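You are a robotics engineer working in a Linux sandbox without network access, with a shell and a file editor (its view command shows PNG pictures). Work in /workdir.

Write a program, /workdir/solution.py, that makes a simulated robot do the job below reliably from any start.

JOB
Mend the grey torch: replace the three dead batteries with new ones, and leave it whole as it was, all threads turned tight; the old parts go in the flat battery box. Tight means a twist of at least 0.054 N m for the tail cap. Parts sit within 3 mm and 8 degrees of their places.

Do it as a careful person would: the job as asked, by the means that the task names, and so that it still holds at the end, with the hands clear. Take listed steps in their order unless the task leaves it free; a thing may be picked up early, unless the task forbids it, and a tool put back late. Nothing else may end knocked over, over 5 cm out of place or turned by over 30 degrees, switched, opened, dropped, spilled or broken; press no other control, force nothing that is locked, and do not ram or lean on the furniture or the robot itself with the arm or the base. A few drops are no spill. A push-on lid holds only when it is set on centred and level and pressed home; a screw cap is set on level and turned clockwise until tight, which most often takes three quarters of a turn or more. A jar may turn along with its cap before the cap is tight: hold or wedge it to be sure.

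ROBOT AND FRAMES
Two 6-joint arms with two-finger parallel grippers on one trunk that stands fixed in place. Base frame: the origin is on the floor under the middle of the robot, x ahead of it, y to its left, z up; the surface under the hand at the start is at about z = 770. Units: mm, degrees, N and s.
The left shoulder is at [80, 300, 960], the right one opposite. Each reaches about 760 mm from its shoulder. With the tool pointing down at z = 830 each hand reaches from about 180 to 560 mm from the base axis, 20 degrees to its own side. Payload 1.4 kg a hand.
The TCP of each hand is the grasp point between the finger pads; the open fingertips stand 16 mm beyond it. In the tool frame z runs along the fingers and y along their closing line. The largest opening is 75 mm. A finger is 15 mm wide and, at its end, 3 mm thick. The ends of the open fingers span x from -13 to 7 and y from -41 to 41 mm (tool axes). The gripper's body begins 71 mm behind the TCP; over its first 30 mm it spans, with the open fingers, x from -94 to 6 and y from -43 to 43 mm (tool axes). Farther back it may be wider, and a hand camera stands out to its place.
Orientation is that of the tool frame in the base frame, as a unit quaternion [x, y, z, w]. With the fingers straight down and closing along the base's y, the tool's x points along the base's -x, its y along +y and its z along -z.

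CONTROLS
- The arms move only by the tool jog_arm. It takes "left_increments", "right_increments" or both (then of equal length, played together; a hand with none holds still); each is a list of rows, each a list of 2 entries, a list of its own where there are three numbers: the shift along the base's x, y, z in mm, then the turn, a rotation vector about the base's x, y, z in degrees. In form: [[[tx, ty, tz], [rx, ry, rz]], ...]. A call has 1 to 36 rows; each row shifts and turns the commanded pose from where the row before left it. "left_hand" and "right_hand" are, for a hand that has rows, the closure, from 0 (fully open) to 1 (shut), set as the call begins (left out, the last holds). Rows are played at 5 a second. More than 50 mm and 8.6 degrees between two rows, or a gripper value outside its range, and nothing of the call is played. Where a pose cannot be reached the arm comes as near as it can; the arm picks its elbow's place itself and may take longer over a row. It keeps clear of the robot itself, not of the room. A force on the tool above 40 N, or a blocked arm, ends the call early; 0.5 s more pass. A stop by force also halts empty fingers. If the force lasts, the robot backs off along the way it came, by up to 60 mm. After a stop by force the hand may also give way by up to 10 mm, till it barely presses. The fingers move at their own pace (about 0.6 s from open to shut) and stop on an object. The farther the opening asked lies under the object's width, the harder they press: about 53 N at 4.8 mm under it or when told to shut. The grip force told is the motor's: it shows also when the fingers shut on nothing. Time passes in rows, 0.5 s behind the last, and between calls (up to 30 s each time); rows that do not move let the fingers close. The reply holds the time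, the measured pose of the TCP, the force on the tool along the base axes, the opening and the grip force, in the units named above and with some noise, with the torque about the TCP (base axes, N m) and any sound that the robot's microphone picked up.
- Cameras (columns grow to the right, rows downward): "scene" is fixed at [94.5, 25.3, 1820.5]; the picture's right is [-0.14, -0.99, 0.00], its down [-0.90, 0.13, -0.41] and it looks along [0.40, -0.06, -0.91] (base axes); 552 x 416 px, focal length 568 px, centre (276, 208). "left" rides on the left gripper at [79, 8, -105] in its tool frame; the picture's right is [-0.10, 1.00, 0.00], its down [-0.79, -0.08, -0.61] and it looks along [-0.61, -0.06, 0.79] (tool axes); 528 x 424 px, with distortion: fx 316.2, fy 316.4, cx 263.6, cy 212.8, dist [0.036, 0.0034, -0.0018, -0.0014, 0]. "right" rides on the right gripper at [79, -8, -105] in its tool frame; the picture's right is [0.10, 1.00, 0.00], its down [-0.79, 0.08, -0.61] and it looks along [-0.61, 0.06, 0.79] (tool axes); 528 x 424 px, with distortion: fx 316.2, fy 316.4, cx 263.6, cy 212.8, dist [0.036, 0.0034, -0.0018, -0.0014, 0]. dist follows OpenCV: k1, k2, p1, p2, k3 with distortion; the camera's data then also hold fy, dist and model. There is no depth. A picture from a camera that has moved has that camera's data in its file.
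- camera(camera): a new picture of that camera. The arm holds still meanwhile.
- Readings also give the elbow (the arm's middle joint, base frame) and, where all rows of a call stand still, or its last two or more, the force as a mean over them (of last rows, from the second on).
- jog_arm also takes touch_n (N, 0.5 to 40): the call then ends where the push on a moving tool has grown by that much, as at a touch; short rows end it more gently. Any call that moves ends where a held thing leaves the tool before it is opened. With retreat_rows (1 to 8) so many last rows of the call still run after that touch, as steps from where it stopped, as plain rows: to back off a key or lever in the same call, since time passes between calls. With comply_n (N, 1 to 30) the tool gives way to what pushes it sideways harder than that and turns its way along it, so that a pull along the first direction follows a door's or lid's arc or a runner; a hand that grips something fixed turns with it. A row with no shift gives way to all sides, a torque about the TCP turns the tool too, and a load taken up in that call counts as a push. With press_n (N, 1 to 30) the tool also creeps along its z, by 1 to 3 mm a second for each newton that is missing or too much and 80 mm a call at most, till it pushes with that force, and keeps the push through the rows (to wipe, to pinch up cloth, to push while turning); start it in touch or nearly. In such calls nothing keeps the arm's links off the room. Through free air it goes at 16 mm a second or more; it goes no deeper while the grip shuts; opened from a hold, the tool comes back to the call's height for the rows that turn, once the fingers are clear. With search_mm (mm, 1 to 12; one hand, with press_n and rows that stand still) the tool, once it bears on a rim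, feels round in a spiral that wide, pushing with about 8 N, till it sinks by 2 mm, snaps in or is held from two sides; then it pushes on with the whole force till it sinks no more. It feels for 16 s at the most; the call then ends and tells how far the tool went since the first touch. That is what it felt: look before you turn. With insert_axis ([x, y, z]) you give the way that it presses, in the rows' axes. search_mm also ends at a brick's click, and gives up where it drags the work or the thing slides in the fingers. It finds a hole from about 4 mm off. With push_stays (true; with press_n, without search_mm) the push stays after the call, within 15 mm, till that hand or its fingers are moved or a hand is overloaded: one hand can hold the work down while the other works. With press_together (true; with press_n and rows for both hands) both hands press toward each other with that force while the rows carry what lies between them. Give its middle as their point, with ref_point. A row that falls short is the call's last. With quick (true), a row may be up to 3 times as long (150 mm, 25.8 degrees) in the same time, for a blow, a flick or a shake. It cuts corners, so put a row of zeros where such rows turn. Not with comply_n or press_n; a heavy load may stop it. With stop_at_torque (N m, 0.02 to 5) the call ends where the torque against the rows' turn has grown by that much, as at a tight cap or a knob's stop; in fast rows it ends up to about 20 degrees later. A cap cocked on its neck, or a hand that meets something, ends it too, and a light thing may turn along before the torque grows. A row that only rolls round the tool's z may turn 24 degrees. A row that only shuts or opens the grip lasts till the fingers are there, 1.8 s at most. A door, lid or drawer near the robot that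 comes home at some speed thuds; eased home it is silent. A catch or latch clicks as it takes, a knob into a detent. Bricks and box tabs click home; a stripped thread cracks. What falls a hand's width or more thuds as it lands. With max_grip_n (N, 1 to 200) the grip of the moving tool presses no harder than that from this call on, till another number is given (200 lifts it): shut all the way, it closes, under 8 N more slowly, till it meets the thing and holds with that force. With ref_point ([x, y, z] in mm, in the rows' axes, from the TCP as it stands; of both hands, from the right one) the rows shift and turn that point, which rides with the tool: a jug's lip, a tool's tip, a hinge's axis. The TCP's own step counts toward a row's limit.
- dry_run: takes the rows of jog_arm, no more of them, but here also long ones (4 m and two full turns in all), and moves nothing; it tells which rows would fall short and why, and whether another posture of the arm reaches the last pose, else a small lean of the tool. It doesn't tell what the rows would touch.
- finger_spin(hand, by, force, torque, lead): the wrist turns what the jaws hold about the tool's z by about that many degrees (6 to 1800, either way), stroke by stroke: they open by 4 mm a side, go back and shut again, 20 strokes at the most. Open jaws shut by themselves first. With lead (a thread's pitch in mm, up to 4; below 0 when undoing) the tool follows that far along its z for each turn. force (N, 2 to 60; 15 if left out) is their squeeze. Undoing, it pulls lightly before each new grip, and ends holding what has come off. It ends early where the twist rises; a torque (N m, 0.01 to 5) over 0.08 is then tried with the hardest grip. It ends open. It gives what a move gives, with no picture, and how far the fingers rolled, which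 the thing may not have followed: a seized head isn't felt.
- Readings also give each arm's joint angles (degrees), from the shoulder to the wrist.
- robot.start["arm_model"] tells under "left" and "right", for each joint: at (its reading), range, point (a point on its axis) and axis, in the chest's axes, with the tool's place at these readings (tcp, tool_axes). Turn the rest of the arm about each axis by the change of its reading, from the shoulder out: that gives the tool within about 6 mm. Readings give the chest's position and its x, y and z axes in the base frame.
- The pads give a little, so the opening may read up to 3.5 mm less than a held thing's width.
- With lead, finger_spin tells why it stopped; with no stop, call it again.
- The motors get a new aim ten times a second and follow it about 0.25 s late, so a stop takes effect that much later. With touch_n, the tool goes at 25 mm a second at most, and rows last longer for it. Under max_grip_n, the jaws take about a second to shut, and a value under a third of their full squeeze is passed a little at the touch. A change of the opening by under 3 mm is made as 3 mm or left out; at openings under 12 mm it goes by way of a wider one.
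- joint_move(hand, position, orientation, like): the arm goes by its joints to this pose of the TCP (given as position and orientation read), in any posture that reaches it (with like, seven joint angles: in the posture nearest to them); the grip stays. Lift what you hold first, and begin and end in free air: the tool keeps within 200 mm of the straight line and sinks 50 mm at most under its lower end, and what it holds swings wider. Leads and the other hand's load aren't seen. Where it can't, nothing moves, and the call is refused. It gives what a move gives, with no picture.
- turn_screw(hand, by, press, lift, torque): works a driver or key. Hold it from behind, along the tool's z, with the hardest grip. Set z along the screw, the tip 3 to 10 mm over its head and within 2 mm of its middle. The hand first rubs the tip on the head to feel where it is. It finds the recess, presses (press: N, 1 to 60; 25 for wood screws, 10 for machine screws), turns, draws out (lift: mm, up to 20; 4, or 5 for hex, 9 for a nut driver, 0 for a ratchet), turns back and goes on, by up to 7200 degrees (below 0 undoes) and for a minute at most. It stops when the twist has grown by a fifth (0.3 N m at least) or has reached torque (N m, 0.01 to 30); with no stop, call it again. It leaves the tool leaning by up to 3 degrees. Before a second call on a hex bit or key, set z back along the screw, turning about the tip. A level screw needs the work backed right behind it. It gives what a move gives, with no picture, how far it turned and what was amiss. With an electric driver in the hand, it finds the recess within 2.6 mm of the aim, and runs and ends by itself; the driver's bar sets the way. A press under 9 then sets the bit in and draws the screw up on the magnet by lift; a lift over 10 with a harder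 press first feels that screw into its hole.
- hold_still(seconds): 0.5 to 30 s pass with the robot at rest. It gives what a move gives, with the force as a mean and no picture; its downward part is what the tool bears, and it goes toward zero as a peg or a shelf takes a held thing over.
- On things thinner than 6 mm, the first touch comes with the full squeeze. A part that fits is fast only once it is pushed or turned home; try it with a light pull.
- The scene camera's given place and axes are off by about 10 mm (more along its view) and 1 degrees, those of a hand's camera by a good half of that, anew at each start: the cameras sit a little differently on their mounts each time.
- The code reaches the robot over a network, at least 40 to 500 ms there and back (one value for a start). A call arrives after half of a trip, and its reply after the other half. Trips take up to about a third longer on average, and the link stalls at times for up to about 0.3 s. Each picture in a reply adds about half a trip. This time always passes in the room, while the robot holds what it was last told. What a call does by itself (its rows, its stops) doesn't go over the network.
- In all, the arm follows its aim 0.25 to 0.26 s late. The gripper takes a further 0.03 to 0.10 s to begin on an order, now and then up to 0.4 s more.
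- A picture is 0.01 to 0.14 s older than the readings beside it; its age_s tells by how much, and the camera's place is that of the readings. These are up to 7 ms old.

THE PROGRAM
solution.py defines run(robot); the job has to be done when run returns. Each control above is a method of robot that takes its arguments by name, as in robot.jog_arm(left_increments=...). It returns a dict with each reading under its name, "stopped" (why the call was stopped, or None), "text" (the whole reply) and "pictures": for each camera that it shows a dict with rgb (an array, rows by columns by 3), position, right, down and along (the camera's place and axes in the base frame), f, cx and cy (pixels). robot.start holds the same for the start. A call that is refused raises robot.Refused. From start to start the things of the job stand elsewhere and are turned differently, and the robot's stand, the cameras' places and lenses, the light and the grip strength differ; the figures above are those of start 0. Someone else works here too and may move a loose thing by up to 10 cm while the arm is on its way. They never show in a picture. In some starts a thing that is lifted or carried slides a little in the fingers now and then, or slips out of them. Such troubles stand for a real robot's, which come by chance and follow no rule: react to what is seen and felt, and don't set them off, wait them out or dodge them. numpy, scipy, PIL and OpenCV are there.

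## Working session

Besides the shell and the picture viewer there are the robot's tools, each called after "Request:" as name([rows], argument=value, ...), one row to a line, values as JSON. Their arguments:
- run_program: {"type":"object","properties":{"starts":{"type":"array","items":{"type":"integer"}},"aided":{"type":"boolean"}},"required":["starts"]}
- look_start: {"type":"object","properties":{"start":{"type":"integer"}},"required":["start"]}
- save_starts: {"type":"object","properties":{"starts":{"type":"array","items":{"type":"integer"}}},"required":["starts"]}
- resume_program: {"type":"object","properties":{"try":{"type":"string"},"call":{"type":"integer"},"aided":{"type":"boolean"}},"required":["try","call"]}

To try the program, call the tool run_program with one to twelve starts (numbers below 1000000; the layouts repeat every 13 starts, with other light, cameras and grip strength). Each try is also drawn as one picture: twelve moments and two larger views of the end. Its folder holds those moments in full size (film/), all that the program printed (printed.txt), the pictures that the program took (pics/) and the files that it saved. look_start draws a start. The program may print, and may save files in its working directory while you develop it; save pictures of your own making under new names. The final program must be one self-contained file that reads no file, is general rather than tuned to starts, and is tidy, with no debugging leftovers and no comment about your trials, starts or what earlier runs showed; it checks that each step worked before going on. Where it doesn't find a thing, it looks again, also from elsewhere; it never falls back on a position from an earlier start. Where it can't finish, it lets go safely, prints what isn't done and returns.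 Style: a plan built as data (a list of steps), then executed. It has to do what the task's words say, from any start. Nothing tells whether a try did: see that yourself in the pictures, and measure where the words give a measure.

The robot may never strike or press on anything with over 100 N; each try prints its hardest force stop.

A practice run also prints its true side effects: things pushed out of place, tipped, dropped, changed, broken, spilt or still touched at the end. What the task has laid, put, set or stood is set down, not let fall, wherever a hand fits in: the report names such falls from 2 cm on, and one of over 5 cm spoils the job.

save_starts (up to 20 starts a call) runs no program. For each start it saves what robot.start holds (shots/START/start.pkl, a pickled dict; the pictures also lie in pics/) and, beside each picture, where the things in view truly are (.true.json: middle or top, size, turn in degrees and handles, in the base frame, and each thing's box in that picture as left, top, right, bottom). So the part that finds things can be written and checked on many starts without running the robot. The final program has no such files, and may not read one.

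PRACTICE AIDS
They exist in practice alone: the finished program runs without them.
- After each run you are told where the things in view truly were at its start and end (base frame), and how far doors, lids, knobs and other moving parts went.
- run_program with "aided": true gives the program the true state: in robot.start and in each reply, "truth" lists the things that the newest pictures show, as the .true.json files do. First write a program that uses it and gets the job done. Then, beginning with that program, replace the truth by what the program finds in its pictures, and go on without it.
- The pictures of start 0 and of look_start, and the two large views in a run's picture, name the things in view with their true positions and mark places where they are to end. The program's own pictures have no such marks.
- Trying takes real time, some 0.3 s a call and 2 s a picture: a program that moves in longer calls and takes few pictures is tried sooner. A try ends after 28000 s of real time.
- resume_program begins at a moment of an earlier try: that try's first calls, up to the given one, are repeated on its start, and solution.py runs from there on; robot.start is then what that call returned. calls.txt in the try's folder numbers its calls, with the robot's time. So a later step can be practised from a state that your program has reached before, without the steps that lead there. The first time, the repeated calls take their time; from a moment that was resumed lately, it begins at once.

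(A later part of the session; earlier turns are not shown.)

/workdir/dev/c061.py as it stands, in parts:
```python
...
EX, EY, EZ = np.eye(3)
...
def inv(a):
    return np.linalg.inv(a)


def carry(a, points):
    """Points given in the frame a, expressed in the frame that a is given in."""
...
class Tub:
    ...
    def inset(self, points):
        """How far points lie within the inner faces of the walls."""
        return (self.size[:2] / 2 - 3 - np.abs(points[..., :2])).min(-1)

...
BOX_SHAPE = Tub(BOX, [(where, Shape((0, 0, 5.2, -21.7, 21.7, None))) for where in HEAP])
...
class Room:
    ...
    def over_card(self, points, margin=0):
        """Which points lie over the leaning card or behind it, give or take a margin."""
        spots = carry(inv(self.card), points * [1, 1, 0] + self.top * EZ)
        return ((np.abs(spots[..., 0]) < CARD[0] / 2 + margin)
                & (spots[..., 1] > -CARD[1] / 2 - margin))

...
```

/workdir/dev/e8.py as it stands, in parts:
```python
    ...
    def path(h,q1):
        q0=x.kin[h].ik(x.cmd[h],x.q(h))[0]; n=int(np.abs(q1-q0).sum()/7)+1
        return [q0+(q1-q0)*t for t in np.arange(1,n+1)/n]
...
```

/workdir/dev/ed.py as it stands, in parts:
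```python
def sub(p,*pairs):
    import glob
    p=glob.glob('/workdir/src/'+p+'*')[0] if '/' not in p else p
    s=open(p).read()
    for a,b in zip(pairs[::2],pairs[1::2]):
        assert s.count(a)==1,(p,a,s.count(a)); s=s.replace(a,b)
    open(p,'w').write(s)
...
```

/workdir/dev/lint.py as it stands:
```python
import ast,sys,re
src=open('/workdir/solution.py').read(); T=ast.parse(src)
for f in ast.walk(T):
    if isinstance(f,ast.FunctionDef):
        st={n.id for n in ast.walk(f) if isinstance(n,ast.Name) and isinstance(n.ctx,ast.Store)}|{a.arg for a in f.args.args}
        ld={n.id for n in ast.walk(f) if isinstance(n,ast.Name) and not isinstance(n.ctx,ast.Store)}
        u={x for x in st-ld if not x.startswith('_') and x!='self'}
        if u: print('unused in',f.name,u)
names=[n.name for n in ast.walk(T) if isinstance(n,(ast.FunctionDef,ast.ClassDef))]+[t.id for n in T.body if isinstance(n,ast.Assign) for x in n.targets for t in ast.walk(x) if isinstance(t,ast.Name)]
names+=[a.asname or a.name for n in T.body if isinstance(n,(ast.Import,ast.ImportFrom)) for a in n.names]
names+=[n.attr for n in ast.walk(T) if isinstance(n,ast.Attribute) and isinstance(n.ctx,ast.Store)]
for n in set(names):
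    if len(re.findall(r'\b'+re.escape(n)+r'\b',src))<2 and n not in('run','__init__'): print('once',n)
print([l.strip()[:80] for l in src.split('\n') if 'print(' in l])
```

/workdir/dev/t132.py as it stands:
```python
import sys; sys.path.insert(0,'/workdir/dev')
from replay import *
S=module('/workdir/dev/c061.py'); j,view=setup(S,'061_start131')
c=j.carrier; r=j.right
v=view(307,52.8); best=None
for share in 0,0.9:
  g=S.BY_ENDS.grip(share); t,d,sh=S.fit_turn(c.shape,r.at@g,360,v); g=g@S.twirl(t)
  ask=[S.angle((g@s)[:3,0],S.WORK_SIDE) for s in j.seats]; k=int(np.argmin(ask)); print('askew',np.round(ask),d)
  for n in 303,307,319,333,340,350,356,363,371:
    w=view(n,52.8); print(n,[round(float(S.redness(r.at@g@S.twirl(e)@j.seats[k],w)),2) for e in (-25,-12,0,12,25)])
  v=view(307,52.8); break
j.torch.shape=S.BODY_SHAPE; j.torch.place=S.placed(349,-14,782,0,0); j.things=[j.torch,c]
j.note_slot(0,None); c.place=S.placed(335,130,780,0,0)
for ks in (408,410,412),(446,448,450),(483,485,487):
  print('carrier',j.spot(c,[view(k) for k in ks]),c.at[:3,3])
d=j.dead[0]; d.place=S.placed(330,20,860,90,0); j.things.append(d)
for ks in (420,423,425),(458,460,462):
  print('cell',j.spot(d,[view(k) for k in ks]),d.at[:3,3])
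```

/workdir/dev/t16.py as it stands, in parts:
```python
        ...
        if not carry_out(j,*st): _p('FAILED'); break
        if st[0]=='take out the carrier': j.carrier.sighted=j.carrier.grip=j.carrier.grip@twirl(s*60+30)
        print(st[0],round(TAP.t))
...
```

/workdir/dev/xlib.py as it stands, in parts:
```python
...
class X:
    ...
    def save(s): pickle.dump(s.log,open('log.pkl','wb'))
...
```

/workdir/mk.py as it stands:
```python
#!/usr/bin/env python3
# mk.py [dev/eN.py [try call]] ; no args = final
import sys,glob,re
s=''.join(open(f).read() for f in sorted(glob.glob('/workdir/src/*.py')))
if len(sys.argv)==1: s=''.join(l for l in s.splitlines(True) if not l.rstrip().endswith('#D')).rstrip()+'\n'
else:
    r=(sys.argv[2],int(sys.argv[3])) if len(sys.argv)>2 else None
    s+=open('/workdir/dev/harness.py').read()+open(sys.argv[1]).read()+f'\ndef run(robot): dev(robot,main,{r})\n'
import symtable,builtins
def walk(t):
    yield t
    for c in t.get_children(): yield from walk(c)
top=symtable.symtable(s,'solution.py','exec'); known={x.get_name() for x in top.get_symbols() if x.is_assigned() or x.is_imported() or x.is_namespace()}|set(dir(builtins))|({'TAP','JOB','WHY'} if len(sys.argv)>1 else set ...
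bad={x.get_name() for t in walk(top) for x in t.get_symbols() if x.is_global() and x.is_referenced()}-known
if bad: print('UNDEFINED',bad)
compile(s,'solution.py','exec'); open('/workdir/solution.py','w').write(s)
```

```bash
cd /workdir; sed -i "s/if st\[0\]=='take out the carrier':/if st[0]=='take out the carrier' and j.carrier.holder:/" dev/t16.py; (timeout 200 python3 -u dev/t133.py 5 > /tmp/m5.txt 2>&1 &); timeout 200 python3 -u dev/t133.py 1 > /tmp/m4.txt 2>&1; sleep 5; for f in /tmp/m4.txt /tmp/m5.txt; do echo == $f; grep -av "TROUBLE" $f | cut -c1-170 | tail -n 32; done; ./mk.py; python3 dev/lint.py; awk 'length>100' solution.py; diff final_060.py solution.py
```

```text
== /tmp/m4.txt
take out the carrier: the carrier has fallen beside the torch
    cost [0.32] [-1.4  0.2]
      [('left', array([  28.,   29.,  116.,   36.,   91., -147.]), np.float64(-28.0))] room [-0.6]
      [('left', array([  28.,   22.,  111.,   48.,   91., -146.]), np.float64(-28.0))] room [36.1]
      [('left', array([  28.,   23.,  113.,   45.,   91., -147.]), np.float64(-29.0))] room [21.4]
    cost [0.06] [-1.   0.5]
      [('left', array([19., 52., 76., 62., 86., 24.]), np.float64(28.0))] room [-1.6]
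      [('left', array([19., 50., 67., 73., 87., 24.]), np.float64(17.0))] room [13.9]
      [('left', array([19., 49., 73., 69., 86., 24.]), np.float64(22.0))] room [16.5]
    cost [0.83] [-6.7  0.6]
      [('right', array([52., 66., 45., 50., 99., 47.]), np.float64(20.0))] room [0.2]
      [('right', array([ 53.,  58.,  50.,  55., 100.,  48.]), np.float64(25.0))] room [39.1]
      [('right', array([52., 65., 39., 58., 99., 47.]), np.float64(14.0))] room [26.3]
pull out dead cell 1: there is no room or reach to pick up the carrier
    cost [0.32] [-1.4  0.5]
      [('left', array([  28.,   29.,  116.,   36.,   91., -146.]), np.float64(-28.0))] room [-0.6]
      [('left', array([  28.,   22.,  111.,   48.,   91., -146.]), np.float64(-28.0))] room [36.2]
      [('left', array([  28.,   23.,  113.,   45.,   91., -147.]), np.float64(-28.0))] room [21.4]
pull out dead cell 1: there is no room or reach to pick up the carrier
pull out dead cell 1: slipped, cell stays
   redness asked 0
pull out dead cell 1: slipped, cell gone
   redness asked 1
   spotted dead cell [269. 150.]
pull out dead cell 2: slipped after coming free
   spotted dead cell [314.  45.]
    cost [1.59] [-0.1  0.5]
      [('right', array([  52.,   50.,   76.,   67.,   75., -132.]), np.float64(-12.0))] room [32.9]
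      [('right', array([  50.,   50.,   65.,   79.,   75., -134.]), np.float64(-14.0))] room [54.7]
      [('right', array([  52.,   47.,   72.,   74.,   75., -132.]), np.float64(-12.0))] room [63.5]
box dead cell 2: there is no room or reach to pick up the dead cell
55.3 1371 732 233 torch off [-1.  0.  3.]
== /tmp/m5.txt
--- 5 280.0
take out the carrier: carrier slipped
   spotted carrier [357. -65.]
take out the carrier: the carrier has fallen beside the torch
    cost [0.32] [-1.3  0.8]
      [('left', array([  53.,   41.,   93.,   46.,   91., -169.]), np.float64(-49.0))] room [56.5]
      [('left', array([  54.,   36.,   88.,   56.,   91., -168.]), np.float64(-49.0))] room [72.2]
      [('left', array([  53.,   37.,   90.,   53.,   91., -169.]), np.float64(-49.0))] room [64.4]
pull out dead cell 1: there is no room or reach to pick up the carrier
pull out dead cell 1: slipped, cell stays
   redness asked 0
pull out dead cell 1: slipped, cell gone
   redness asked 1
   spotted dead cell [349.   4.]
pull out dead cell 2: slipped after coming free
   spotted dead cell [321. 150.]
53.2 1272 702 228 torch off [-0.  0.  3.]
unused in reddish {'light'}
unused in bright_red {'light', 'yellow'}
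unused in motley {'red', 'yellow'}
unused in olive {'yellow'}
unused in power_symbol {'yellow'}
['print(f"The tail cap stops at a twist of {twists[-1]:.2f} N m.")', 'print(f"{name}: {trouble}")', 'print("Not done:", "; ".join(name for name, _, _ in plan))', 'print("The torch is mended, and its dead cells are in the flat battery box.")']
899a900,907
> def redness(seat, view):
>     """How red the place of a cell looks, on the bare side of its slot."""
>     facing = 0.7 * azimuth(carry(inv(seat), view.camera[:3, 3]))
>     skin = 5.2 * heading(facing + np.arange(-36, 37, 6)) + grid([0], [0], range(-18, 19))[:, None]
>     tones = sample(view.tone - view.ground, view.project(carry(seat, skin)))
>     return np.median(tones[..., 0] - tones[..., 1])
> 
> 
1167c1175,1176
<         gaps = [np.where(beside > 0, np.hypot(beside, np.maximum(above, 0)), above),
---
>         to_clutter = np.where(beside > 0, np.hypot(beside, np.maximum(above, 0)), above)
>         gaps = [np.where((beside < MAP_STEP) & self.over_card(points, 6), np.inf, to_clutter),
1173a1183,1188
>     def over_card(self, points, margin=0):
>         """Which points lie over the leaning card or behind it, give or take a margin."""
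>         spots = carry(inv(self.card), points * [1, 1, 0] + self.top * EZ)
>         return ((np.abs(spots[..., 0]) < CARD[0] / 2 + margin)
>                 & (spots[..., 1] > -CARD[1] / 2 - margin))
> 
1176,1180c1191,1192
<         spots = points * [1, 1, 0] + self.top * EZ
<         across, behind, _ = np.moveaxis(carry(inv(self.card), spots), -1, 0)
<         over_box = self.box is not None and BOX_SHAPE.inset(carry(inv(self.box), spots)) > -3
<         return (((np.abs(across) > CARD[0] / 2) | (behind < -CARD[1] / 2))
<                 & (spots[..., 0] > self.edge) & np.logical_not(over_box))
---
>         over_box = self.box is not None and BOX_SHAPE.inset(carry(inv(self.box), points)) > -3
>         return (points[..., 0] > self.edge) & ~(self.over_card(points) | over_box)
1446c1458
<                     total[batch] = cost[batch] + shortfall(room + self.squeeze, 1, 16)
---
>                     total[batch] = cost[batch] + shortfall(room, 1 - self.squeeze, 16)
1903,1904c1915,1916
<                        usual.opening - min(self.squeeze, 7), usual.width, usual.force,
<                        leeway=5)               # the fingers may meet a thicker part of it
---
>                        max(usual.opening - 1.5 * self.squeeze, 2 * shape.radius + 6.6),
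>                        usual.width, usual.force, leeway=5)    # a thicker part may be met
1936c1948
<         self.squeeze += 4 * isinstance(trouble, OutOfReach)
---
>         self.squeeze = min(self.squeeze + 4 * isinstance(trouble, OutOfReach), 28)
2014a2027
>         self.pulled = None                     # the dead cell that was last pulled at, and its slot
2051a2065,2075
>     def recover(self, trouble):
>         """Also see whether a dead cell has sprung from its slot and from the fingers at once."""
>         super().recover(trouble)
>         (cell, slot), self.pulled = self.pulled or (None, None), None
>         if cell and self.paints[slot] == "red" and self.right.load is self.carrier:
>             cell.place = self.right.at @ self.carrier.grip @ self.seats[slot]
>             if redness(cell.place, self.right.look()) < 0.25:
>                 self.things.append(cell)
>                 self.note_slot(slot, None)
>                 super().recover(Lost(cell))
> 
2102,2103c2126,2128
<     def comes_free(self, forces):
<         """Pull the left hand straight back from the work, harder and harder, till it gives."""
---
>     def comes_free(self, forces, note=lambda: None):
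>         """Pull the left hand straight back from the work, harder and harder, till it gives.
>         note is called as soon as it has, since what has come free may slip at once."""
2111a2137
>                 note()
2119c2145,2148
<         left = self.left
---
>         def note():
>             self.torch.shape, self.torch.spills = BODY_SHAPE, True
>             self.note_loose(self.cap, BY_CAP.grip(0))
> 
2121,2126c2150,2152
<             left.follow(path, 2)
<             if self.comes_free((5, 9)):
<                 break
<         self.torch.shape, self.torch.spills = BODY_SHAPE, True
<         self.note_loose(self.cap, BY_CAP.grip(0))
<         left.back_off(30)
---
>             self.left.follow(path, 2)
>             if self.comes_free((5, 9), note):
>                 return self.left.back_off(30)
2140a2167,2168
>         if carrier.grasp is not None and self.spot(carrier, self.scan(left, torch.at[:3, 3])):
>             self.note_fallen()                 # it has slipped from an earlier grip
2156a2185,2189
>     def note_fallen(self):
>         self.things.append(self.carrier)
>         self.torch.spills = False
>         raise Trouble("the carrier has fallen beside the torch")
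> 
2211a2245,2248
>         def note():
>             self.note_loose(cell, grip)
>             self.note_slot(slot, None)
> 
2232,2233c2269,2270
<         grip = inv(left.at) @ carrier.at @ self.seats[slot]
<         if not self.comes_free((7, 10, 13, 16, 20, 25)):
---
>         grip, self.pulled = inv(left.at) @ carrier.at @ self.seats[slot], (cell, slot)
>         if not self.comes_free((7, 10, 13, 16, 20, 25), note):
2235,2236d2271
<         self.note_loose(cell, grip)
<         self.note_slot(slot, None)
2428,2430c2463
<             self.things.append(carrier)
<             torch.spills = False
<             raise Trouble("the carrier has fallen beside the torch")
---
>             self.note_fallen()
2620c2653
<     for attempt in range(9):
---
>     for attempt in range(12):
2625c2658
<                 if attempt in (3, 6):
---
>                 if attempt in (3, 6, 9):
```

```bash
cd /workdir; python3 - <<'E'
import sys; sys.path.insert(0,'/workdir/dev')
from ed import *
sub('50','''        over_box = self.box is not None and BOX_SHAPE.inset(carry(inv(self.box), points)) > -3
        return (points[..., 0] > self.edge) & ~(self.over_card(points) | over_box)
''','''        spots = points * [1, 1, 0] + self.top * EZ
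        over_box = self.box is not None and BOX_SHAPE.inset(carry(inv(self.box), spots)) > -3
        return (spots[..., 0] > self.edge) & ~(self.over_card(spots) | over_box)
''')
E
grep -n "load\b\|held_width" src/20_arm.py src/60_robot.py | cut -c1-140; ./mk.py; awk 'length>100' solution.py; cp solution.py dev/c061.py; python3 dev/t132.py | tail -n 5; cp solution.py final_062.py; rm -rf src_062; cp -r src src_062; grep -c "#D" solution.py
```

```text
src/20_arm.py:56:        self.load, self.held_width = None, 0       # the thing in the fingers, and their opening
src/20_arm.py:149:    def balls(self, q, width, load):
src/20_arm.py:150:        """Balls that fill the arm and hand, and those of the fingers with their load."""
src/20_arm.py:156:        if load is not None:
src/20_arm.py:157:            tips = np.vstack([tips, place_balls(load.grip, load.shape.balls)])
src/20_arm.py:204:            if arm.load is not None and arm.width < arm.held_width - 5:
src/20_arm.py:205:                raise Trouble(f"the {arm.load.name} has slipped")
carrier True [339.  128.8 776.6]
carrier True [339.5 128.6 776.9]
carrier True [339.8 128.7 776.4]
cell True [399.3 -40.1 772.1]
cell True [399.2 -40.4 772.5]
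0
```

Request:
run_program(starts=[140,141,142,143,144,145,146,147,148,149])

```text
start 140: the program ran to its end; ended at 2040 s after 1237 calls; force stops 0; side effects: none; picture: runs/063_start140/film.png
truly, at the start (base frame, mm): torch middle [355.0, 210.0, 822.0], turned -110.0 degrees; new white battery middle [420.0, 257.0, 798.0], turned 177.0 degrees; new white battery middle [440.0, 217.0, 798.0], turned 177.0 degrees; new white battery middle [461.0, 177.0, 798.0], turned 177.0 degrees; tail cap middle [355.0, 210.0, 867.0], turned -110.0 degrees; flat battery box top [586.0, -192.0, 773.0], turned -81.0 degrees; grey torch button middle [355.0, 210.0, 875.0], slid to -0.0 (shut 0.0, open 2.0); upper case middle [355.0, -355.0, 792.0], turned -90.0 degrees; assembly board middle [405.0, -355.0, 779.0], turned -90.0 degrees; lower case middle [465.0, -355.0, 796.0], turned -90.0 degrees; middle gear middle [360.0, -220.0, 786.0], turned -90.0 degrees; grey torch zoom head middle [355.0, 210.0, 786.0], slid to 0.0 (shut 0.0, open 14.0); battery stand middle [457.0, 225.0, 781.0], turned -63.0 degrees; dynamo middle [465.0, -220.0, 791.0], turned -90.0 degrees; drive gear middle [360.0, -155.0, 792.0], turned -90.0 degrees; small gear middle [465.0, -155.0, 788.0], turned -90.0 degrees
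truly, at the end (base frame, mm): torch middle [355.0, 211.0, 823.0], turned -16.0 degrees; tail cap middle [355.0, 211.0, 868.0], turned 170.0 degrees; dead battery middle [582.0, -222.0, 779.0], turned 14.0 degrees; dead battery middle [616.0, -207.0, 779.0], turned -76.0 degrees; flat battery box top [585.0, -191.0, 773.0], turned -80.0 degrees; grey torch button middle [355.0, 211.0, 875.0], slid to -0.0 (shut 0.0, open 2.0); upper case middle [355.0, -355.0, 792.0], turned -90.0 degrees; grey torch zoom head middle [355.0, 211.0, 786.0], slid to 0.5 (shut 0.0, open 14.0); middle gear middle [360.0, -220.0, 786.0], turned -90.0 degrees; assembly board middle [405.0, -355.0, 779.0], turned -90.0 degrees; battery stand middle [452.0, 229.0, 781.0], turned -64.0 degrees; drive gear middle [360.0, -155.0, 792.0], turned -90.0 degrees; lower case middle [465.0, -355.0, 796.0], turned -90.0 degrees; dynamo middle [465.0, -220.0, 791.0], turned -90.0 degrees; winding crank middle [355.0, -522.0, 790.0], turned -90.0 degrees; storage cell middle [375.0, -103.0, 789.0], turned -90.0 degrees
truly, parts that move: grey torch button slides from 0 (shut) to 2 (open) mm: -0 at the start, -0 to -0 on the way, -0 at the end; grey torch zoom head slides from 0 (shut) to 14 (open) mm: 0 at the start, 0 to 0.5 on the way, 0.5 at the end; grey torch carrier third contact spring slides from 0 (shut) to 3 (open) mm: 1.2 at the start, -0 to 2 on the way, 1.2 at the end; grey torch carrier second contact spring slides from 0 (shut) to 3 (open) mm: 1.6 at the start, -0 to 2.3 on the way, 1.2 at the end; grey torch carrier first contact spring slides from 0 (shut) to 3 (open) mm: 1.2 at the start, -0 to 2.3 on the way, 1.1 at the end; test key slides from 0 (shut) to 2 (open) mm: -0 at the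 start, -0 to -0 on the way, -0 at the end
fetch new cell 3: the new cell is not where it should be
The tail cap stops at a twist of 0.34 N m.
box dead cell 2: the dead cell is not where it should be
The torch is mended, and its dead cells are in the flat battery box.

start 141: the program ran to its end; ended at 1748 s after 1069 calls; force stops 0; side effects: none; picture: runs/063_start141/film.png
truly, at the start (base frame, mm): torch middle [263.0, 151.0, 822.0], turned -61.0 degrees; new white battery middle [371.0, 320.0, 798.0], turned 150.0 degrees; new white battery middle [372.0, 275.0, 798.0], turned 150.0 degrees; new white battery middle [372.0, 230.0, 798.0], turned 150.0 degrees; tail cap middle [263.0, 151.0, 867.0], turned -61.0 degrees; flat battery box top [505.0, -161.0, 773.0], turned -85.0 degrees; lower case middle [365.0, -305.0, 796.0], turned -90.0 degrees; battery stand middle [390.0, 275.0, 781.0], turned -90.0 degrees; test battery box middle [492.0, -280.0, 791.0], turned -95.0 degrees; untested alkaline battery middle [492.0, -306.0, 779.0], turned 17.0 degrees; assembly board middle [305.0, -305.0, 779.0], turned -90.0 degrees; untested alkaline battery middle [489.0, -267.0, 779.0], turned 157.0 degrees; untested alkaline battery middle [500.0, -245.0, 779.0], turned -3.0 degrees; lamp board middle [365.0, -440.0, 794.0], turned -90.0 degrees; dynamo middle [365.0, -170.0, 791.0], turned -90.0 degrees; upper case middle [255.0, -305.0, 792.0], turned -90.0 degrees
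truly, at the end (base frame, mm): torch middle [262.0, 152.0, 822.0], turned 116.0 degrees; tail cap middle [262.0, 152.0, 867.0], turned -71.0 degrees; dead battery middle [493.0, -123.0, 779.0], turned -175.0 degrees; upper case middle [255.0, -305.0, 792.0], turned -90.0 degrees; assembly board middle [305.0, -305.0, 779.0], turned -90.0 degrees; lower case middle [365.0, -305.0, 796.0], turned -90.0 degrees; grey torch button middle [262.0, 152.0, 875.0], slid to -0.0 (shut 0.0, open 2.0); lamp board middle [365.0, -440.0, 794.0], turned -90.0 degrees; battery stand middle [390.0, 275.0, 781.0], turned -90.0 degrees; winding crank middle [255.0, -472.0, 790.0], turned -90.0 degrees; middle gear middle [260.0, -170.0, 786.0], turned -90.0 degrees; dynamo middle [365.0, -170.0, 791.0], turned -90.0 degrees; grey torch zoom head middle [262.0, 152.0, 786.0], slid to 0.5 (shut 0.0, open 14.0); front lens middle [365.0, -500.0, 794.0], turned -90.0 degrees; untested alkaline battery middle [492.0, -306.0, 779.0], turned 17.0 degrees; test battery box middle [492.0, -280.0, 791.0], turned -95.0 degrees
truly, parts that move: grey torch button slides from 0 (shut) to 2 (open) mm: -0 at the start, -0 to -0 on the way, -0 at the end; grey torch zoom head slides from 0 (shut) to 14 (open) mm: 0 at the start, 0 to 0.6 on the way, 0.5 at the end; grey torch carrier first contact spring slides from 0 (shut) to 3 (open) mm: 1.2 at the start, -0 to 2 on the way, 1.2 at the end; grey torch carrier second contact spring slides from 0 (shut) to 3 (open) mm: 1.2 at the start, -0 to 2.2 on the way, 1.2 at the end; grey torch carrier third contact spring slides from 0 (shut) to 3 (open) mm: 1.5 at the start, -0 to 2.1 on the way, 1.2 at the end; tester contact spring slides from 0 (shut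) to 3 (open) mm: -0 at the start, -0 to -0 on the way, -0 at the end; test key slides from 0 (shut) to 2 (open) mm: -0 at the start, -0 to -0 on the way, -0 at the end
The tail cap stops at a twist of 0.37 N m.
The torch is mended, and its dead cells are in the flat battery box.

start 142: the program ran to its end; ended at 2032 s after 1251 calls; force stops 0; side effects: none; picture: runs/063_start142/film.png
truly, at the start (base frame, mm): torch middle [395.0, -94.0, 822.0], turned -40.0 degrees; new white battery middle [349.0, 178.0, 798.0], turned 145.0 degrees; new white battery middle [346.0, 133.0, 798.0], turned 145.0 degrees; tail cap middle [395.0, -94.0, 867.0], turned -40.0 degrees; dynamo middle [365.0, -320.0, 791.0], turned -90.0 degrees; small gear middle [365.0, -255.0, 788.0], turned -90.0 degrees; storage cell middle [355.0, -203.0, 789.0], turned -90.0 degrees; flat alkaline battery middle [515.0, -302.0, 800.0], turned -124.0 degrees; flat alkaline battery middle [514.0, -301.0, 789.0], turned 79.0 degrees; flat battery box middle [514.0, -301.0, 791.0], turned -74.0 degrees; flat zinc carbon battery middle [514.0, -301.0, 779.0], turned -105.0 degrees; middle gear middle [260.0, -320.0, 786.0], turned -90.0 degrees; untested alkaline battery middle [500.0, -395.0, 779.0], turned -3.0 degrees; drive gear middle [260.0, -255.0, 792.0], turned -90.0 degrees; lower case middle [365.0, -455.0, 796.0], turned -90.0 degrees; untested alkaline battery middle [489.0, -417.0, 779.0], turned 157.0 degrees
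truly, at the end (base frame, mm): torch middle [396.0, -96.0, 822.0], turned -114.0 degrees; tail cap middle [396.0, -96.0, 867.0], turned 32.0 degrees; dead battery middle [546.0, -314.0, 779.0], turned 103.0 degrees; dead battery middle [504.0, -279.0, 779.0], turned 33.0 degrees; dead battery middle [518.0, -337.0, 779.0], turned -162.0 degrees; middle gear middle [260.0, -320.0, 786.0], turned -90.0 degrees; drive gear middle [260.0, -255.0, 792.0], turned -90.0 degrees; dynamo middle [365.0, -320.0, 791.0], turned -90.0 degrees; storage cell middle [275.0, -203.0, 789.0], turned -90.0 degrees; small gear middle [365.0, -255.0, 788.0], turned -90.0 degrees; upper case middle [255.0, -455.0, 792.0], turned -90.0 degrees; storage cell middle [355.0, -203.0, 789.0], turned -90.0 degrees; assembly board middle [305.0, -455.0, 779.0], turned -90.0 degrees; lower case middle [365.0, -455.0, 796.0], turned -90.0 degrees; battery stand middle [364.0, 131.0, 781.0], turned -96.0 degrees; grey torch button middle [396.0, -96.0, 875.0], slid to -0.0 (shut 0.0, open 2.0)
truly, parts that move: grey torch button slides from 0 (shut) to 2 (open) mm: -0 at the start, -0 to -0 on the way, -0 at the end; grey torch zoom head slides from 0 (shut) to 14 (open) mm: 0 at the start, 0 to 0.7 on the way, -0 at the end; grey torch carrier first contact spring slides from 0 (shut) to 3 (open) mm: 1.2 at the start, -0 to 2.2 on the way, 1.4 at the end; grey torch carrier second contact spring slides from 0 (shut) to 3 (open) mm: 1.2 at the start, -0 to 1.7 on the way, 1.5 at the end; grey torch carrier third contact spring slides from 0 (shut) to 3 (open) mm: 1.2 at the start, -0 to 2.3 on the way, 1.2 at the end; tester contact spring slides from 0 (shut) to 3 (open) mm: -0 at the start,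 -0 to -0 on the way, -0 at the end; test key slides from 0 (shut) to 2 (open) mm: -0 at the start, -0 to -0 on the way, -0 at the end
pull out dead cell 2: stopped in row 5 (left hand): the held thing left the tool; the commanded pose is now the measured one
pull out dead cell 2: stopped in row 5 (left hand): the held thing left the tool; the commanded pose is now the measured one
The tail cap stops at a twist of 0.23 N m.
The torch is mended, and its dead cells are in the flat battery box.

start 143: the program ran to its end; ended at 2041 s after 1296 calls; force stops 0; side effects: cell old was pushed out of place; cell old was pushed out of place; picture: runs/063_start143/film.png
truly, at the start (base frame, mm): torch middle [439.0, -51.0, 822.0], turned -120.0 degrees; new white battery middle [485.0, 164.0, 798.0], turned 160.0 degrees; new white battery middle [493.0, 120.0, 798.0], turned 160.0 degrees; new white battery middle [501.0, 76.0, 798.0], turned 160.0 degrees; tail cap middle [439.0, -51.0, 867.0], turned -120.0 degrees; flat battery box top [659.0, -355.0, 773.0], turned -75.0 degrees; drive gear middle [410.0, -305.0, 792.0], turned -90.0 degrees; storage cell middle [425.0, -253.0, 789.0], turned -90.0 degrees; middle gear middle [410.0, -370.0, 786.0], turned -90.0 degrees; storage cell middle [505.0, -253.0, 789.0], turned -90.0 degrees; small gear middle [515.0, -305.0, 788.0], turned -90.0 degrees; dynamo middle [515.0, -370.0, 791.0], turned -90.0 degrees; upper case middle [405.0, -505.0, 792.0], turned -90.0 degrees; battery stand middle [511.0, 123.0, 781.0], turned -80.0 degrees; assembly board middle [455.0, -505.0, 779.0], turned -90.0 degrees; grey torch button middle [439.0, -51.0, 875.0], slid to -0.0 (shut 0.0, open 2.0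)
truly, at the end (base frame, mm): torch middle [441.0, -51.0, 822.0], turned 115.0 degrees; tail cap middle [441.0, -51.0, 867.0], turned 63.0 degrees; dead battery middle [691.0, -366.0, 789.0], turned 105.0 degrees; dead battery middle [649.0, -327.0, 779.0], turned 42.0 degrees; dead battery middle [673.0, -392.0, 784.0], turned 15.0 degrees; flat battery box top [659.0, -355.0, 773.0], turned -75.0 degrees; drive gear middle [410.0, -305.0, 792.0], turned -90.0 degrees; middle gear middle [410.0, -370.0, 786.0], turned -90.0 degrees; storage cell middle [425.0, -253.0, 789.0], turned -90.0 degrees; upper case middle [405.0, -505.0, 792.0], turned -90.0 degrees; storage cell middle [505.0, -253.0, 789.0], turned -90.0 degrees; small gear middle [515.0, -305.0, 788.0], turned -90.0 degrees; dynamo middle [515.0, -370.0, 791.0], turned -90.0 degrees; assembly board middle [455.0, -505.0, 779.0], turned -90.0 degrees; grey torch button middle [441.0, -51.0, 875.0], slid to -0.0 (shut 0.0, open 2.0); lower case middle [515.0, -505.0, 796.0], turned -90.0 degrees
truly, parts that move: grey torch button slides from 0 (shut) to 2 (open) mm: -0 at the start, -0 to -0 on the way, -0 at the end; grey torch zoom head slides from 0 (shut) to 14 (open) mm: 0 at the start, 0 to 0.4 on the way, 0.4 at the end; grey torch carrier first contact spring slides from 0 (shut) to 3 (open) mm: 1.2 at the start, -0 to 2.2 on the way, 1.2 at the end; grey torch carrier second contact spring slides from 0 (shut) to 3 (open) mm: 1.4 at the start, -0 to 2.3 on the way, 1.5 at the end; grey torch carrier third contact spring slides from 0 (shut) to 3 (open) mm: 1.2 at the start, -0 to 2.3 on the way, 1.2 at the end; test key slides from 0 (shut) to 2 (open) mm: -0 at the start, -0 to -0 on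 the way, -0 at the end
find the torch and the new cells: the stand with the new cells is not in sight
find the torch and the new cells: the stand with the new cells is not in sight
find the torch and the new cells: the stand with the new cells is not in sight
find the torch and the new cells: the stand with the new cells is not in sight
find the torch and the new cells: the stand with the new cells is not in sight
put the carrier back: the torch is not where it should be
The tail cap stops at a twist of 0.49 N m.
box dead cell 1: the dead cell is not where it should be
The torch is mended, and its dead cells are in the flat battery box.

start 144: the program ran to its end; ended at 2036 s after 1174 calls; force stops 0; side effects: none; picture: runs/063_start144/film.png
truly, at the start (base frame, mm): torch middle [342.0, 147.0, 822.0], turned -41.0 degrees; new white battery middle [408.0, 299.0, 798.0], turned 150.0 degrees; new white battery middle [409.0, 254.0, 798.0], turned 150.0 degrees; new white battery middle [410.0, 209.0, 798.0], turned 150.0 degrees; tail cap middle [342.0, 147.0, 867.0], turned -41.0 degrees; lower case middle [415.0, -355.0, 796.0], turned -90.0 degrees; battery stand middle [427.0, 254.0, 781.0], turned -89.0 degrees; dynamo middle [415.0, -220.0, 791.0], turned -90.0 degrees; assembly board middle [355.0, -355.0, 779.0], turned -90.0 degrees; upper case middle [305.0, -355.0, 792.0], turned -90.0 degrees; middle gear middle [310.0, -220.0, 786.0], turned -90.0 degrees; small gear middle [415.0, -155.0, 788.0], turned -90.0 degrees; untested alkaline battery middle [539.0, -317.0, 779.0], turned 157.0 degrees; test battery box middle [542.0, -330.0, 791.0], turned -95.0 degrees; untested alkaline battery middle [550.0, -295.0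, 779.0], turned -3.0 degrees; untested alkaline battery middle [542.0, -356.0, 779.0], turned 17.0 degrees
truly, at the end (base frame, mm): torch middle [340.0, 149.0, 823.0], turned 114.0 degrees; tail cap middle [340.0, 149.0, 868.0], turned -70.0 degrees; dead battery middle [561.0, -226.0, 779.0], turned -155.0 degrees; dead battery middle [589.0, -206.0, 779.0], turned -63.0 degrees; flat battery box top [557.0, -197.0, 773.0], turned -70.0 degrees; upper case middle [305.0, -355.0, 792.0], turned -90.0 degrees; assembly board middle [355.0, -355.0, 779.0], turned -90.0 degrees; grey torch button middle [340.0, 149.0, 875.0], slid to -0.0 (shut 0.0, open 2.0); middle gear middle [310.0, -220.0, 786.0], turned -90.0 degrees; lower case middle [415.0, -355.0, 796.0], turned -90.0 degrees; dynamo middle [415.0, -220.0, 791.0], turned -90.0 degrees; battery stand middle [425.0, 253.0, 781.0], turned -87.0 degrees; drive gear middle [310.0, -155.0, 792.0], turned -90.0 degrees; grey torch zoom head middle [340.0, 149.0, 786.0], slid to 0.6 (shut 0.0, open 14.0); small gear middle [415.0, -155.0, 788.0], turned -90.0 degrees; lamp board middle [415.0, -490.0, 794.0], turned -90.0 degrees
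truly, parts that move: grey torch zoom head slides from 0 (shut) to 14 (open) mm: 0 at the start, 0 to 0.6 on the way, 0.6 at the end; grey torch button slides from 0 (shut) to 2 (open) mm: -0 at the start, -0 to -0 on the way, -0 at the end; grey torch carrier second contact spring slides from 0 (shut) to 3 (open) mm: 1.2 at the start, -0 to 2.2 on the way, 1.2 at the end; grey torch carrier first contact spring slides from 0 (shut) to 3 (open) mm: 1.6 at the start, -0 to 2.2 on the way, 1.2 at the end; grey torch carrier third contact spring slides from 0 (shut) to 3 (open) mm: 1.5 at the start, -0 to 2.1 on the way, 1.3 at the end; test key slides from 0 (shut) to 2 (open) mm: -0 at the start, -0 to -0 on the way, -0 at the end; tester contact spring slides from 0 (shut) to 3 (open) mm: -0 at the start, -0 to -0 on the way, -0 at the end
The tail cap stops at a twist of 0.42 N m.
The torch is mended, and its dead cells are in the flat battery box.

start 145: the program ran to its end; ended at 2018 s after 1192 calls; force stops 0; side effects: none; picture: runs/063_start145/film.png
truly, at the start (base frame, mm): torch middle [351.0, 87.0, 822.0], turned -59.0 degrees; new white battery middle [325.0, 300.0, 798.0], turned 153.0 degrees; new white battery middle [328.0, 255.0, 798.0], turned 153.0 degrees; new white battery middle [330.0, 210.0, 798.0], turned 153.0 degrees; tail cap middle [351.0, 87.0, 867.0], turned -59.0 degrees; flat battery box top [498.0, -178.0, 773.0], turned -59.0 degrees; lower case middle [365.0, -355.0, 796.0], turned -90.0 degrees; battery stand middle [346.0, 256.0, 781.0], turned -87.0 degrees; dynamo middle [365.0, -220.0, 791.0], turned -90.0 degrees; untested alkaline battery middle [489.0, -317.0, 779.0], turned 157.0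 degrees; test battery box middle [492.0, -330.0, 791.0], turned -95.0 degrees; untested alkaline battery middle [500.0, -295.0, 779.0], turned -3.0 degrees; assembly board middle [305.0, -355.0, 779.0], turned -90.0 degrees; upper case middle [255.0, -355.0, 792.0], turned -90.0 degrees; flat alkaline battery middle [498.0, -178.0, 800.0], turned -109.0 degrees; small gear middle [365.0, -155.0, 788.0], turned -90.0 degrees
truly, at the end (base frame, mm): torch middle [352.0, 88.0, 823.0], turned -48.0 degrees; tail cap middle [352.0, 88.0, 868.0], turned 84.0 degrees; dead battery middle [529.0, -185.0, 779.0], turned 118.0 degrees; dead battery middle [506.0, -207.0, 779.0], turned -145.0 degrees; flat battery box top [498.0, -178.0, 773.0], turned -59.0 degrees; upper case middle [255.0, -355.0, 792.0], turned -90.0 degrees; assembly board middle [305.0, -355.0, 779.0], turned -90.0 degrees; lower case middle [365.0, -355.0, 796.0], turned -90.0 degrees; battery stand middle [347.0, 256.0, 781.0], turned -87.0 degrees; middle gear middle [260.0, -220.0, 786.0], turned -90.0 degrees; dynamo middle [365.0, -220.0, 791.0], turned -90.0 degrees; drive gear middle [260.0, -155.0, 792.0], turned -90.0 degrees; small gear middle [365.0, -155.0, 788.0], turned -90.0 degrees; grey torch button middle [352.0, 88.0, 875.0], slid to -0.0 (shut 0.0, open 2.0); lamp board middle [365.0, -490.0, 794.0], turned -90.0 degrees; test battery box middle [492.0, -330.0, 791.0], turned -95.0 degrees
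truly, parts that move: grey torch button slides from 0 (shut) to 2 (open) mm: -0 at the start, -0 to -0 on the way, -0 at the end; grey torch zoom head slides from 0 (shut) to 14 (open) mm: 0 at the start, 0 to 0.6 on the way, 0.6 at the end; grey torch carrier second contact spring slides from 0 (shut) to 3 (open) mm: 1.2 at the start, -0 to 1.9 on the way, 1.5 at the end; grey torch carrier third contact spring slides from 0 (shut) to 3 (open) mm: 1.4 at the start, -0 to 2.1 on the way, 1.2 at the end; grey torch carrier first contact spring slides from 0 (shut) to 3 (open) mm: 1.4 at the start, -0 to 2.2 on the way, 1.5 at the end; test key slides from 0 (shut) to 2 (open) mm: -0 at the start, -0 to -0 on the way, -0 at the end; tester contact spring slides from 0 (shut) to 3 (open) mm: -0 at the start, -0 to -0 on the way, -0 at the end
The tail cap stops at a twist of 0.36 N m.
The torch is mended, and its dead cells are in the flat battery box.

start 146: the program ran to its end; ended at 2171 s after 1114 calls; force stops 0; side effects: none; picture: runs/063_start146/film.png
truly, at the start (base frame, mm): torch middle [316.0, 228.0, 822.0], turned -39.0 degrees; new white battery middle [387.0, 355.0, 798.0], turned 149.0 degrees; new white battery middle [386.0, 310.0, 798.0], turned 149.0 degrees; new white battery middle [386.0, 265.0, 798.0], turned 149.0 degrees; tail cap middle [316.0, 228.0, 867.0], turned -39.0 degrees; lower case middle [415.0, -305.0, 796.0], turned -90.0 degrees; battery stand middle [404.0, 310.0, 781.0], turned -91.0 degrees; assembly board middle [355.0, -305.0, 779.0], turned -90.0 degrees; upper case middle [305.0, -305.0, 792.0], turned -90.0 degrees; grey torch zoom head middle [316.0, 228.0, 786.0], slid to 0.0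 (shut 0.0, open 14.0); lamp board middle [415.0, -440.0, 794.0], turned -90.0 degrees; dynamo middle [415.0, -170.0, 791.0], turned -90.0 degrees; test battery box middle [542.0, -280.0, 791.0], turned -95.0 degrees; untested alkaline battery middle [542.0, -306.0, 779.0], turned 17.0 degrees; untested alkaline battery middle [539.0, -267.0, 779.0], turned 157.0 degrees; middle gear middle [310.0, -170.0, 786.0], turned -90.0 degrees
truly, at the end (base frame, mm): battery carrier middle [282.0, 206.0, 782.0], turned 125.0 degrees; torch middle [345.0, 34.0, 786.0], turned 90.0 degrees; new white battery middle [386.0, 356.0, 798.0], turned 151.0 degrees; new white battery middle [280.0, 212.0, 780.0], turned 35.0 degrees; new white battery middle [283.0, 201.0, 777.0], turned -145.0 degrees; tail cap middle [449.0, 396.0, 779.0], turned -171.0 degrees; dead battery middle [419.0, 108.0, 775.0], turned 21.0 degrees; dead battery middle [373.0, 152.0, 775.0], turned 0.0 degrees; dead battery middle [327.0, 101.0, 775.0], turned 180.0 degrees; flat battery box top [556.0, -125.0, 773.0], turned -77.0 degrees; upper case middle [305.0, -305.0, 792.0], turned -90.0 degrees; assembly board middle [355.0, -305.0, 779.0], turned -90.0 degrees; lower case middle [415.0, -305.0, 796.0], turned -90.0 degrees; lamp board middle [415.0, -440.0, 794.0], turned -90.0 degrees; winding crank middle [305.0, -472.0, 790.0], turned -90.0 degrees; middle gear middle [310.0, -170.0, 786.0], turned -90.0 degrees
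truly, parts that move: grey torch zoom head slides from 0 (shut) to 14 (open) mm: 0 at the start, 0 to 0.1 on the way, 0.1 at the end; grey torch button slides from 0 (shut) to 2 (open) mm: -0 at the start, -0 to -0 on the way, -0 at the end; grey torch carrier first contact spring slides from 0 (shut) to 3 (open) mm: 1.2 at the start, -0 to 2.2 on the way, 1.2 at the end; grey torch carrier second contact spring slides from 0 (shut) to 3 (open) mm: 1.5 at the start, -0 to 2.2 on the way, 1.5 at the end; grey torch carrier third contact spring slides from 0 (shut) to 3 (open) mm: 1.2 at the start, -0 to 1.6 on the way, -0 at the end
fetch new cell 3: the new cell is not where it should be
put in new cell 3: there is no room or reach to pick up the new cell
put in new cell 3: there is no room or reach to pick up the new cell
put in new cell 3: there is no room or reach to pick up the new cell
put in new cell 3: the carrier is not where it should be
put in new cell 3: the new cell is not where it should be
put in new cell 3: there is no room or reach to pick up the new cell
put in new cell 3: there is no room or reach to pick up the new cell
put in new cell 3: there is no room or reach to pick up the new cell
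put in new cell 3: there is no room or reach to pick up the new cell
put in new cell 3: the carrier is not where it should be
put in new cell 3: there is no room or reach to pick up the new cell
put in new cell 3: there is no room or reach to pick up the new cell
Not done: put in new cell 3; put the carrier back; screw the tail cap tight; free the right hand; find the flat battery box; box dead cell 1; box dead cell 2; box dead cell 3; stand the torch up in its place; take the hands clear

start 147: the program ran to its end; ended at 1912 s after 1114 calls; force stops 0; side effects: none; picture: runs/063_start147/film.png
truly, at the start (base frame, mm): torch middle [440.0, -116.0, 822.0], turned -138.0 degrees; new white battery middle [399.0, 213.0, 798.0], turned 160.0 degrees; new white battery middle [407.0, 169.0, 798.0], turned 160.0 degrees; new white battery middle [415.0, 125.0, 798.0], turned 160.0 degrees; tail cap middle [440.0, -116.0, 867.0], turned -138.0 degrees; flat battery box top [533.0, -304.0, 773.0], turned -76.0 degrees; dynamo middle [415.0, -320.0, 791.0], turned -90.0 degrees; small gear middle [415.0, -255.0, 788.0], turned -90.0 degrees; middle gear middle [310.0, -320.0, 786.0], turned -90.0 degrees; storage cell middle [405.0, -203.0, 789.0], turned -90.0 degrees; drive gear middle [310.0, -255.0, 792.0], turned -90.0 degrees; storage cell middle [325.0, -203.0, 789.0], turned -90.0 degrees; flat alkaline battery middle [533.0, -304.0, 800.0], turned -126.0 degrees; flat alkaline battery middle [533.0, -304.0, 789.0], turned 77.0 degrees; flat battery box middle [533.0, -304.0, 791.0], turned -76.0 degrees; battery stand middle [425.0, 172.0, 781.0], turned -80.0 degrees
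truly, at the end (base frame, mm): torch middle [445.0, -106.0, 822.0], turned -28.0 degrees; tail cap middle [445.0, -106.0, 867.0], turned 170.0 degrees; dead battery middle [534.0, -341.0, 779.0], turned -162.0 degrees; dead battery middle [516.0, -274.0, 779.0], turned 30.0 degrees; dead battery middle [559.0, -318.0, 779.0], turned -76.0 degrees; flat battery box top [533.0, -304.0, 773.0], turned -76.0 degrees; middle gear middle [310.0, -320.0, 786.0], turned -90.0 degrees; drive gear middle [310.0, -255.0, 792.0], turned -90.0 degrees; dynamo middle [415.0, -320.0, 791.0], turned -90.0 degrees; storage cell middle [325.0, -203.0, 789.0], turned -90.0 degrees; upper case middle [305.0, -455.0, 792.0], turned -90.0 degrees; small gear middle [415.0, -255.0, 788.0], turned -90.0 degrees; storage cell middle [405.0, -203.0, 789.0], turned -90.0 degrees; assembly board middle [355.0, -455.0, 779.0], turned -90.0 degrees; lower case middle [415.0, -455.0, 796.0], turned -90.0 degrees; battery stand middle [426.0, 172.0, 781.0], turned -80.0 degrees
truly, parts that move: grey torch button slides from 0 (shut) to 2 (open) mm: -0 at the start, -0 to -0 on the way, -0 at the end; grey torch zoom head slides from 0 (shut) to 14 (open) mm: 0 at the start, 0 to 0.4 on the way, 0.4 at the end; grey torch carrier third contact spring slides from 0 (shut) to 3 (open) mm: 1.2 at the start, -0 to 1.9 on the way, 1.2 at the end; grey torch carrier second contact spring slides from 0 (shut) to 3 (open) mm: 1.4 at the start, -0 to 2.3 on the way, 1.2 at the end; grey torch carrier first contact spring slides from 0 (shut) to 3 (open) mm: 1.2 at the start, -0 to 2.2 on the way, 1.2 at the end; tester contact spring slides from 0 (shut) to 3 (open) mm: -0 at the start, -0 to -0 on the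 way, -0 at the end; test key slides from 0 (shut) to 2 (open) mm: -0 at the start, -0 to -0 on the way, -0 at the end
The tail cap stops at a twist of 0.27 N m.
The torch is mended, and its dead cells are in the flat battery box.

start 148: the program ran to its end; ended at 2239 s after 1234 calls; force stops 0; side effects: none; picture: runs/063_start148/film.png
truly, at the start (base frame, mm): torch middle [366.0, 173.0, 822.0], turned -62.0 degrees; new white battery middle [423.0, 131.0, 798.0], turned 154.0 degrees; tail cap middle [366.0, 173.0, 867.0], turned -62.0 degrees; flat battery box top [597.0, -340.0, 773.0], turned -89.0 degrees; drive gear middle [360.0, -305.0, 792.0], turned -90.0 degrees; storage cell middle [375.0, -253.0, 789.0], turned -90.0 degrees; small gear middle [465.0, -305.0, 788.0], turned -90.0 degrees; storage cell middle [455.0, -253.0, 789.0], turned -90.0 degrees; middle gear middle [360.0, -370.0, 786.0], turned -90.0 degrees; dynamo middle [465.0, -370.0, 791.0], turned -90.0 degrees; grey torch zoom head middle [366.0, 173.0, 786.0], slid to 0.0 (shut 0.0, open 14.0); flat alkaline battery middle [598.0, -340.0, 800.0], turned -139.0 degrees; upper case middle [355.0, -505.0, 792.0], turned -90.0 degrees; flat alkaline battery middle [598.0, -340.0, 789.0], turned 64.0 degrees; flat battery box middle [597.0, -340.0, 791.0], turned -89.0 degrees; flat zinc carbon battery middle [597.0, -340.0, 779.0], turned -119.0 degrees
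truly, at the end (base frame, mm): torch middle [368.0, 174.0, 822.0], turned 73.0 degrees; tail cap middle [368.0, 174.0, 867.0], turned -81.0 degrees; dead battery middle [592.0, -303.0, 779.0], turned -172.0 degrees; dead battery middle [624.0, -360.0, 779.0], turned 94.0 degrees; dead battery middle [589.0, -372.0, 779.0], turned -174.0 degrees; flat battery box top [597.0, -340.0, 773.0], turned -89.0 degrees; grey torch button middle [368.0, 174.0, 875.0], slid to -0.0 (shut 0.0, open 2.0); drive gear middle [360.0, -305.0, 792.0], turned -90.0 degrees; middle gear middle [360.0, -370.0, 786.0], turned -90.0 degrees; storage cell middle [375.0, -253.0, 789.0], turned -90.0 degrees; grey torch zoom head middle [368.0, 174.0, 786.0], slid to 0.4 (shut 0.0, open 14.0); storage cell middle [455.0, -253.0, 789.0], turned -90.0 degrees; small gear middle [465.0, -305.0, 788.0], turned -90.0 degrees; dynamo middle [465.0, -370.0, 791.0], turned -90.0 degrees; upper case middle [355.0, -505.0, 792.0], turned -90.0 degrees; assembly board middle [405.0, -505.0, 779.0], turned -90.0 degrees
truly, parts that move: grey torch zoom head slides from 0 (shut) to 14 (open) mm: 0 at the start, 0 to 0.4 on the way, 0.4 at the end; grey torch button slides from 0 (shut) to 2 (open) mm: -0 at the start, -0 to -0 on the way, -0 at the end; grey torch carrier first contact spring slides from 0 (shut) to 3 (open) mm: 1.2 at the start, -0 to 2.1 on the way, 1.2 at the end; grey torch carrier second contact spring slides from 0 (shut) to 3 (open) mm: 1.6 at the start, -0 to 2.3 on the way, 1.2 at the end; grey torch carrier third contact spring slides from 0 (shut) to 3 (open) mm: 1.2 at the start, -0 to 1.9 on the way, 1.2 at the end; test key slides from 0 (shut) to 2 (open) mm: -0 at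 the start, -0 to -0 on the way, -0 at the end; tester contact spring slides from 0 (shut) to 3 (open) mm: -0 at the start, -0 to -0 on the way, -0 at the end
The tail cap stops at a twist of 0.29 N m.
The torch is mended, and its dead cells are in the flat battery box.

start 149: the program ran to its end; ended at 2119 s after 1139 calls; force stops 0; side effects: none; picture: runs/063_start149/film.png
truly, at the start (base frame, mm): torch middle [454.0, -13.0, 822.0], turned -92.0 degrees; new white battery middle [399.0, 288.0, 798.0], turned 151.0 degrees; new white battery middle [400.0, 243.0, 798.0], turned 151.0 degrees; new white battery middle [401.0, 198.0, 798.0], turned 151.0 degrees; tail cap middle [454.0, -13.0, 867.0], turned -92.0 degrees; lower case middle [415.0, -355.0, 796.0], turned -90.0 degrees; battery stand middle [418.0, 243.0, 781.0], turned -89.0 degrees; dynamo middle [415.0, -220.0, 791.0], turned -90.0 degrees; assembly board middle [355.0, -355.0, 779.0], turned -90.0 degrees; upper case middle [305.0, -355.0, 792.0], turned -90.0 degrees; middle gear middle [310.0, -220.0, 786.0], turned -90.0 degrees; small gear middle [415.0, -155.0, 788.0], turned -90.0 degrees; untested alkaline battery middle [539.0, -317.0, 779.0], turned 157.0 degrees; test battery box middle [542.0, -330.0, 791.0], turned -95.0 degrees; untested alkaline battery middle [550.0, -295.0, 779.0], turned -3.0 degrees; untested alkaline battery middle [542.0, -356.0, 779.0], turned 17.0 degrees
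truly, at the end (base frame, mm): torch middle [455.0, -15.0, 822.0], turned -2.0 degrees; tail cap middle [455.0, -15.0, 867.0], turned 141.0 degrees; dead battery middle [596.0, -206.0, 779.0], turned -98.0 degrees; dead battery middle [573.0, -150.0, 779.0], turned 180.0 degrees; upper case middle [305.0, -355.0, 792.0], turned -90.0 degrees; assembly board middle [355.0, -355.0, 779.0], turned -90.0 degrees; middle gear middle [310.0, -220.0, 786.0], turned -90.0 degrees; lower case middle [415.0, -355.0, 796.0], turned -90.0 degrees; dynamo middle [415.0, -220.0, 791.0], turned -90.0 degrees; battery stand middle [420.0, 242.0, 781.0], turned -87.0 degrees; drive gear middle [310.0, -155.0, 792.0], turned -90.0 degrees; lamp board middle [415.0, -490.0, 794.0], turned -90.0 degrees; small gear middle [415.0, -155.0, 788.0], turned -90.0 degrees; winding crank middle [305.0, -522.0, 790.0], turned -90.0 degrees; storage cell middle [325.0, -103.0, 789.0], turned -90.0 degrees; storage cell middle [405.0, -103.0, 789.0], turned -90.0 degrees
truly, parts that move: grey torch button slides from 0 (shut) to 2 (open) mm: -0 at the start, -0 to -0 on the way, -0 at the end; grey torch zoom head slides from 0 (shut) to 14 (open) mm: 0 at the start, 0 to 0.5 on the way, 0.5 at the end; tester contact spring slides from 0 (shut) to 3 (open) mm: -0 at the start, -0 to -0 on the way, -0 at the end; grey torch carrier third contact spring slides from 0 (shut) to 3 (open) mm: 1.2 at the start, -0 to 2.1 on the way, 1.5 at the end; grey torch carrier first contact spring slides from 0 (shut) to 3 (open) mm: 1.5 at the start, -0 to 2.3 on the way, 1.1 at the end; grey torch carrier second contact spring slides from 0 (shut) to 3 (open) mm: 1.5 at the start, -0 to 2.3 on the way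, 1.2 at the end; test key slides from 0 (shut) to 2 (open) mm: -0 at the start, -0 to -0 on the way, -0 at the end
The tail cap stops at a twist of 0.33 N m.
The torch is mended, and its dead cells are in the flat battery box.
```

```bash
cd /workdir; python3 - <<'E'
import glob,os,subprocess
from PIL import Image, ImageDraw
num=lambda f:int(os.path.basename(f).split('_')[0])
def sheet(fs,cols,out):
    w,h=1584//cols,int(1584//cols*424/528)
    im=Image.new('RGB',(w*cols,h*((len(fs)+cols-1)//cols)))
    for i,f in enumerate(fs):
        p=Image.open(f).convert('RGB').resize((w,h)); ImageDraw.Draw(p).text((4,4),os.path.basename(f),fill=(255,255,0)); im.paste(p,(i%cols*w,i//cols*h))
    im.save(out)
fs=sorted(glob.glob('runs/063_start146/pics/*.png'),key=num); sheet([f for f in fs if 690<=num(f)<=830][:42],7,'v/a.png')
fs=sorted(glob.glob('runs/063_start143/pics/*.png'),key=num); sheet(fs[-40:-5],7,'v/b.png')
E
```

```text
(no output)
```

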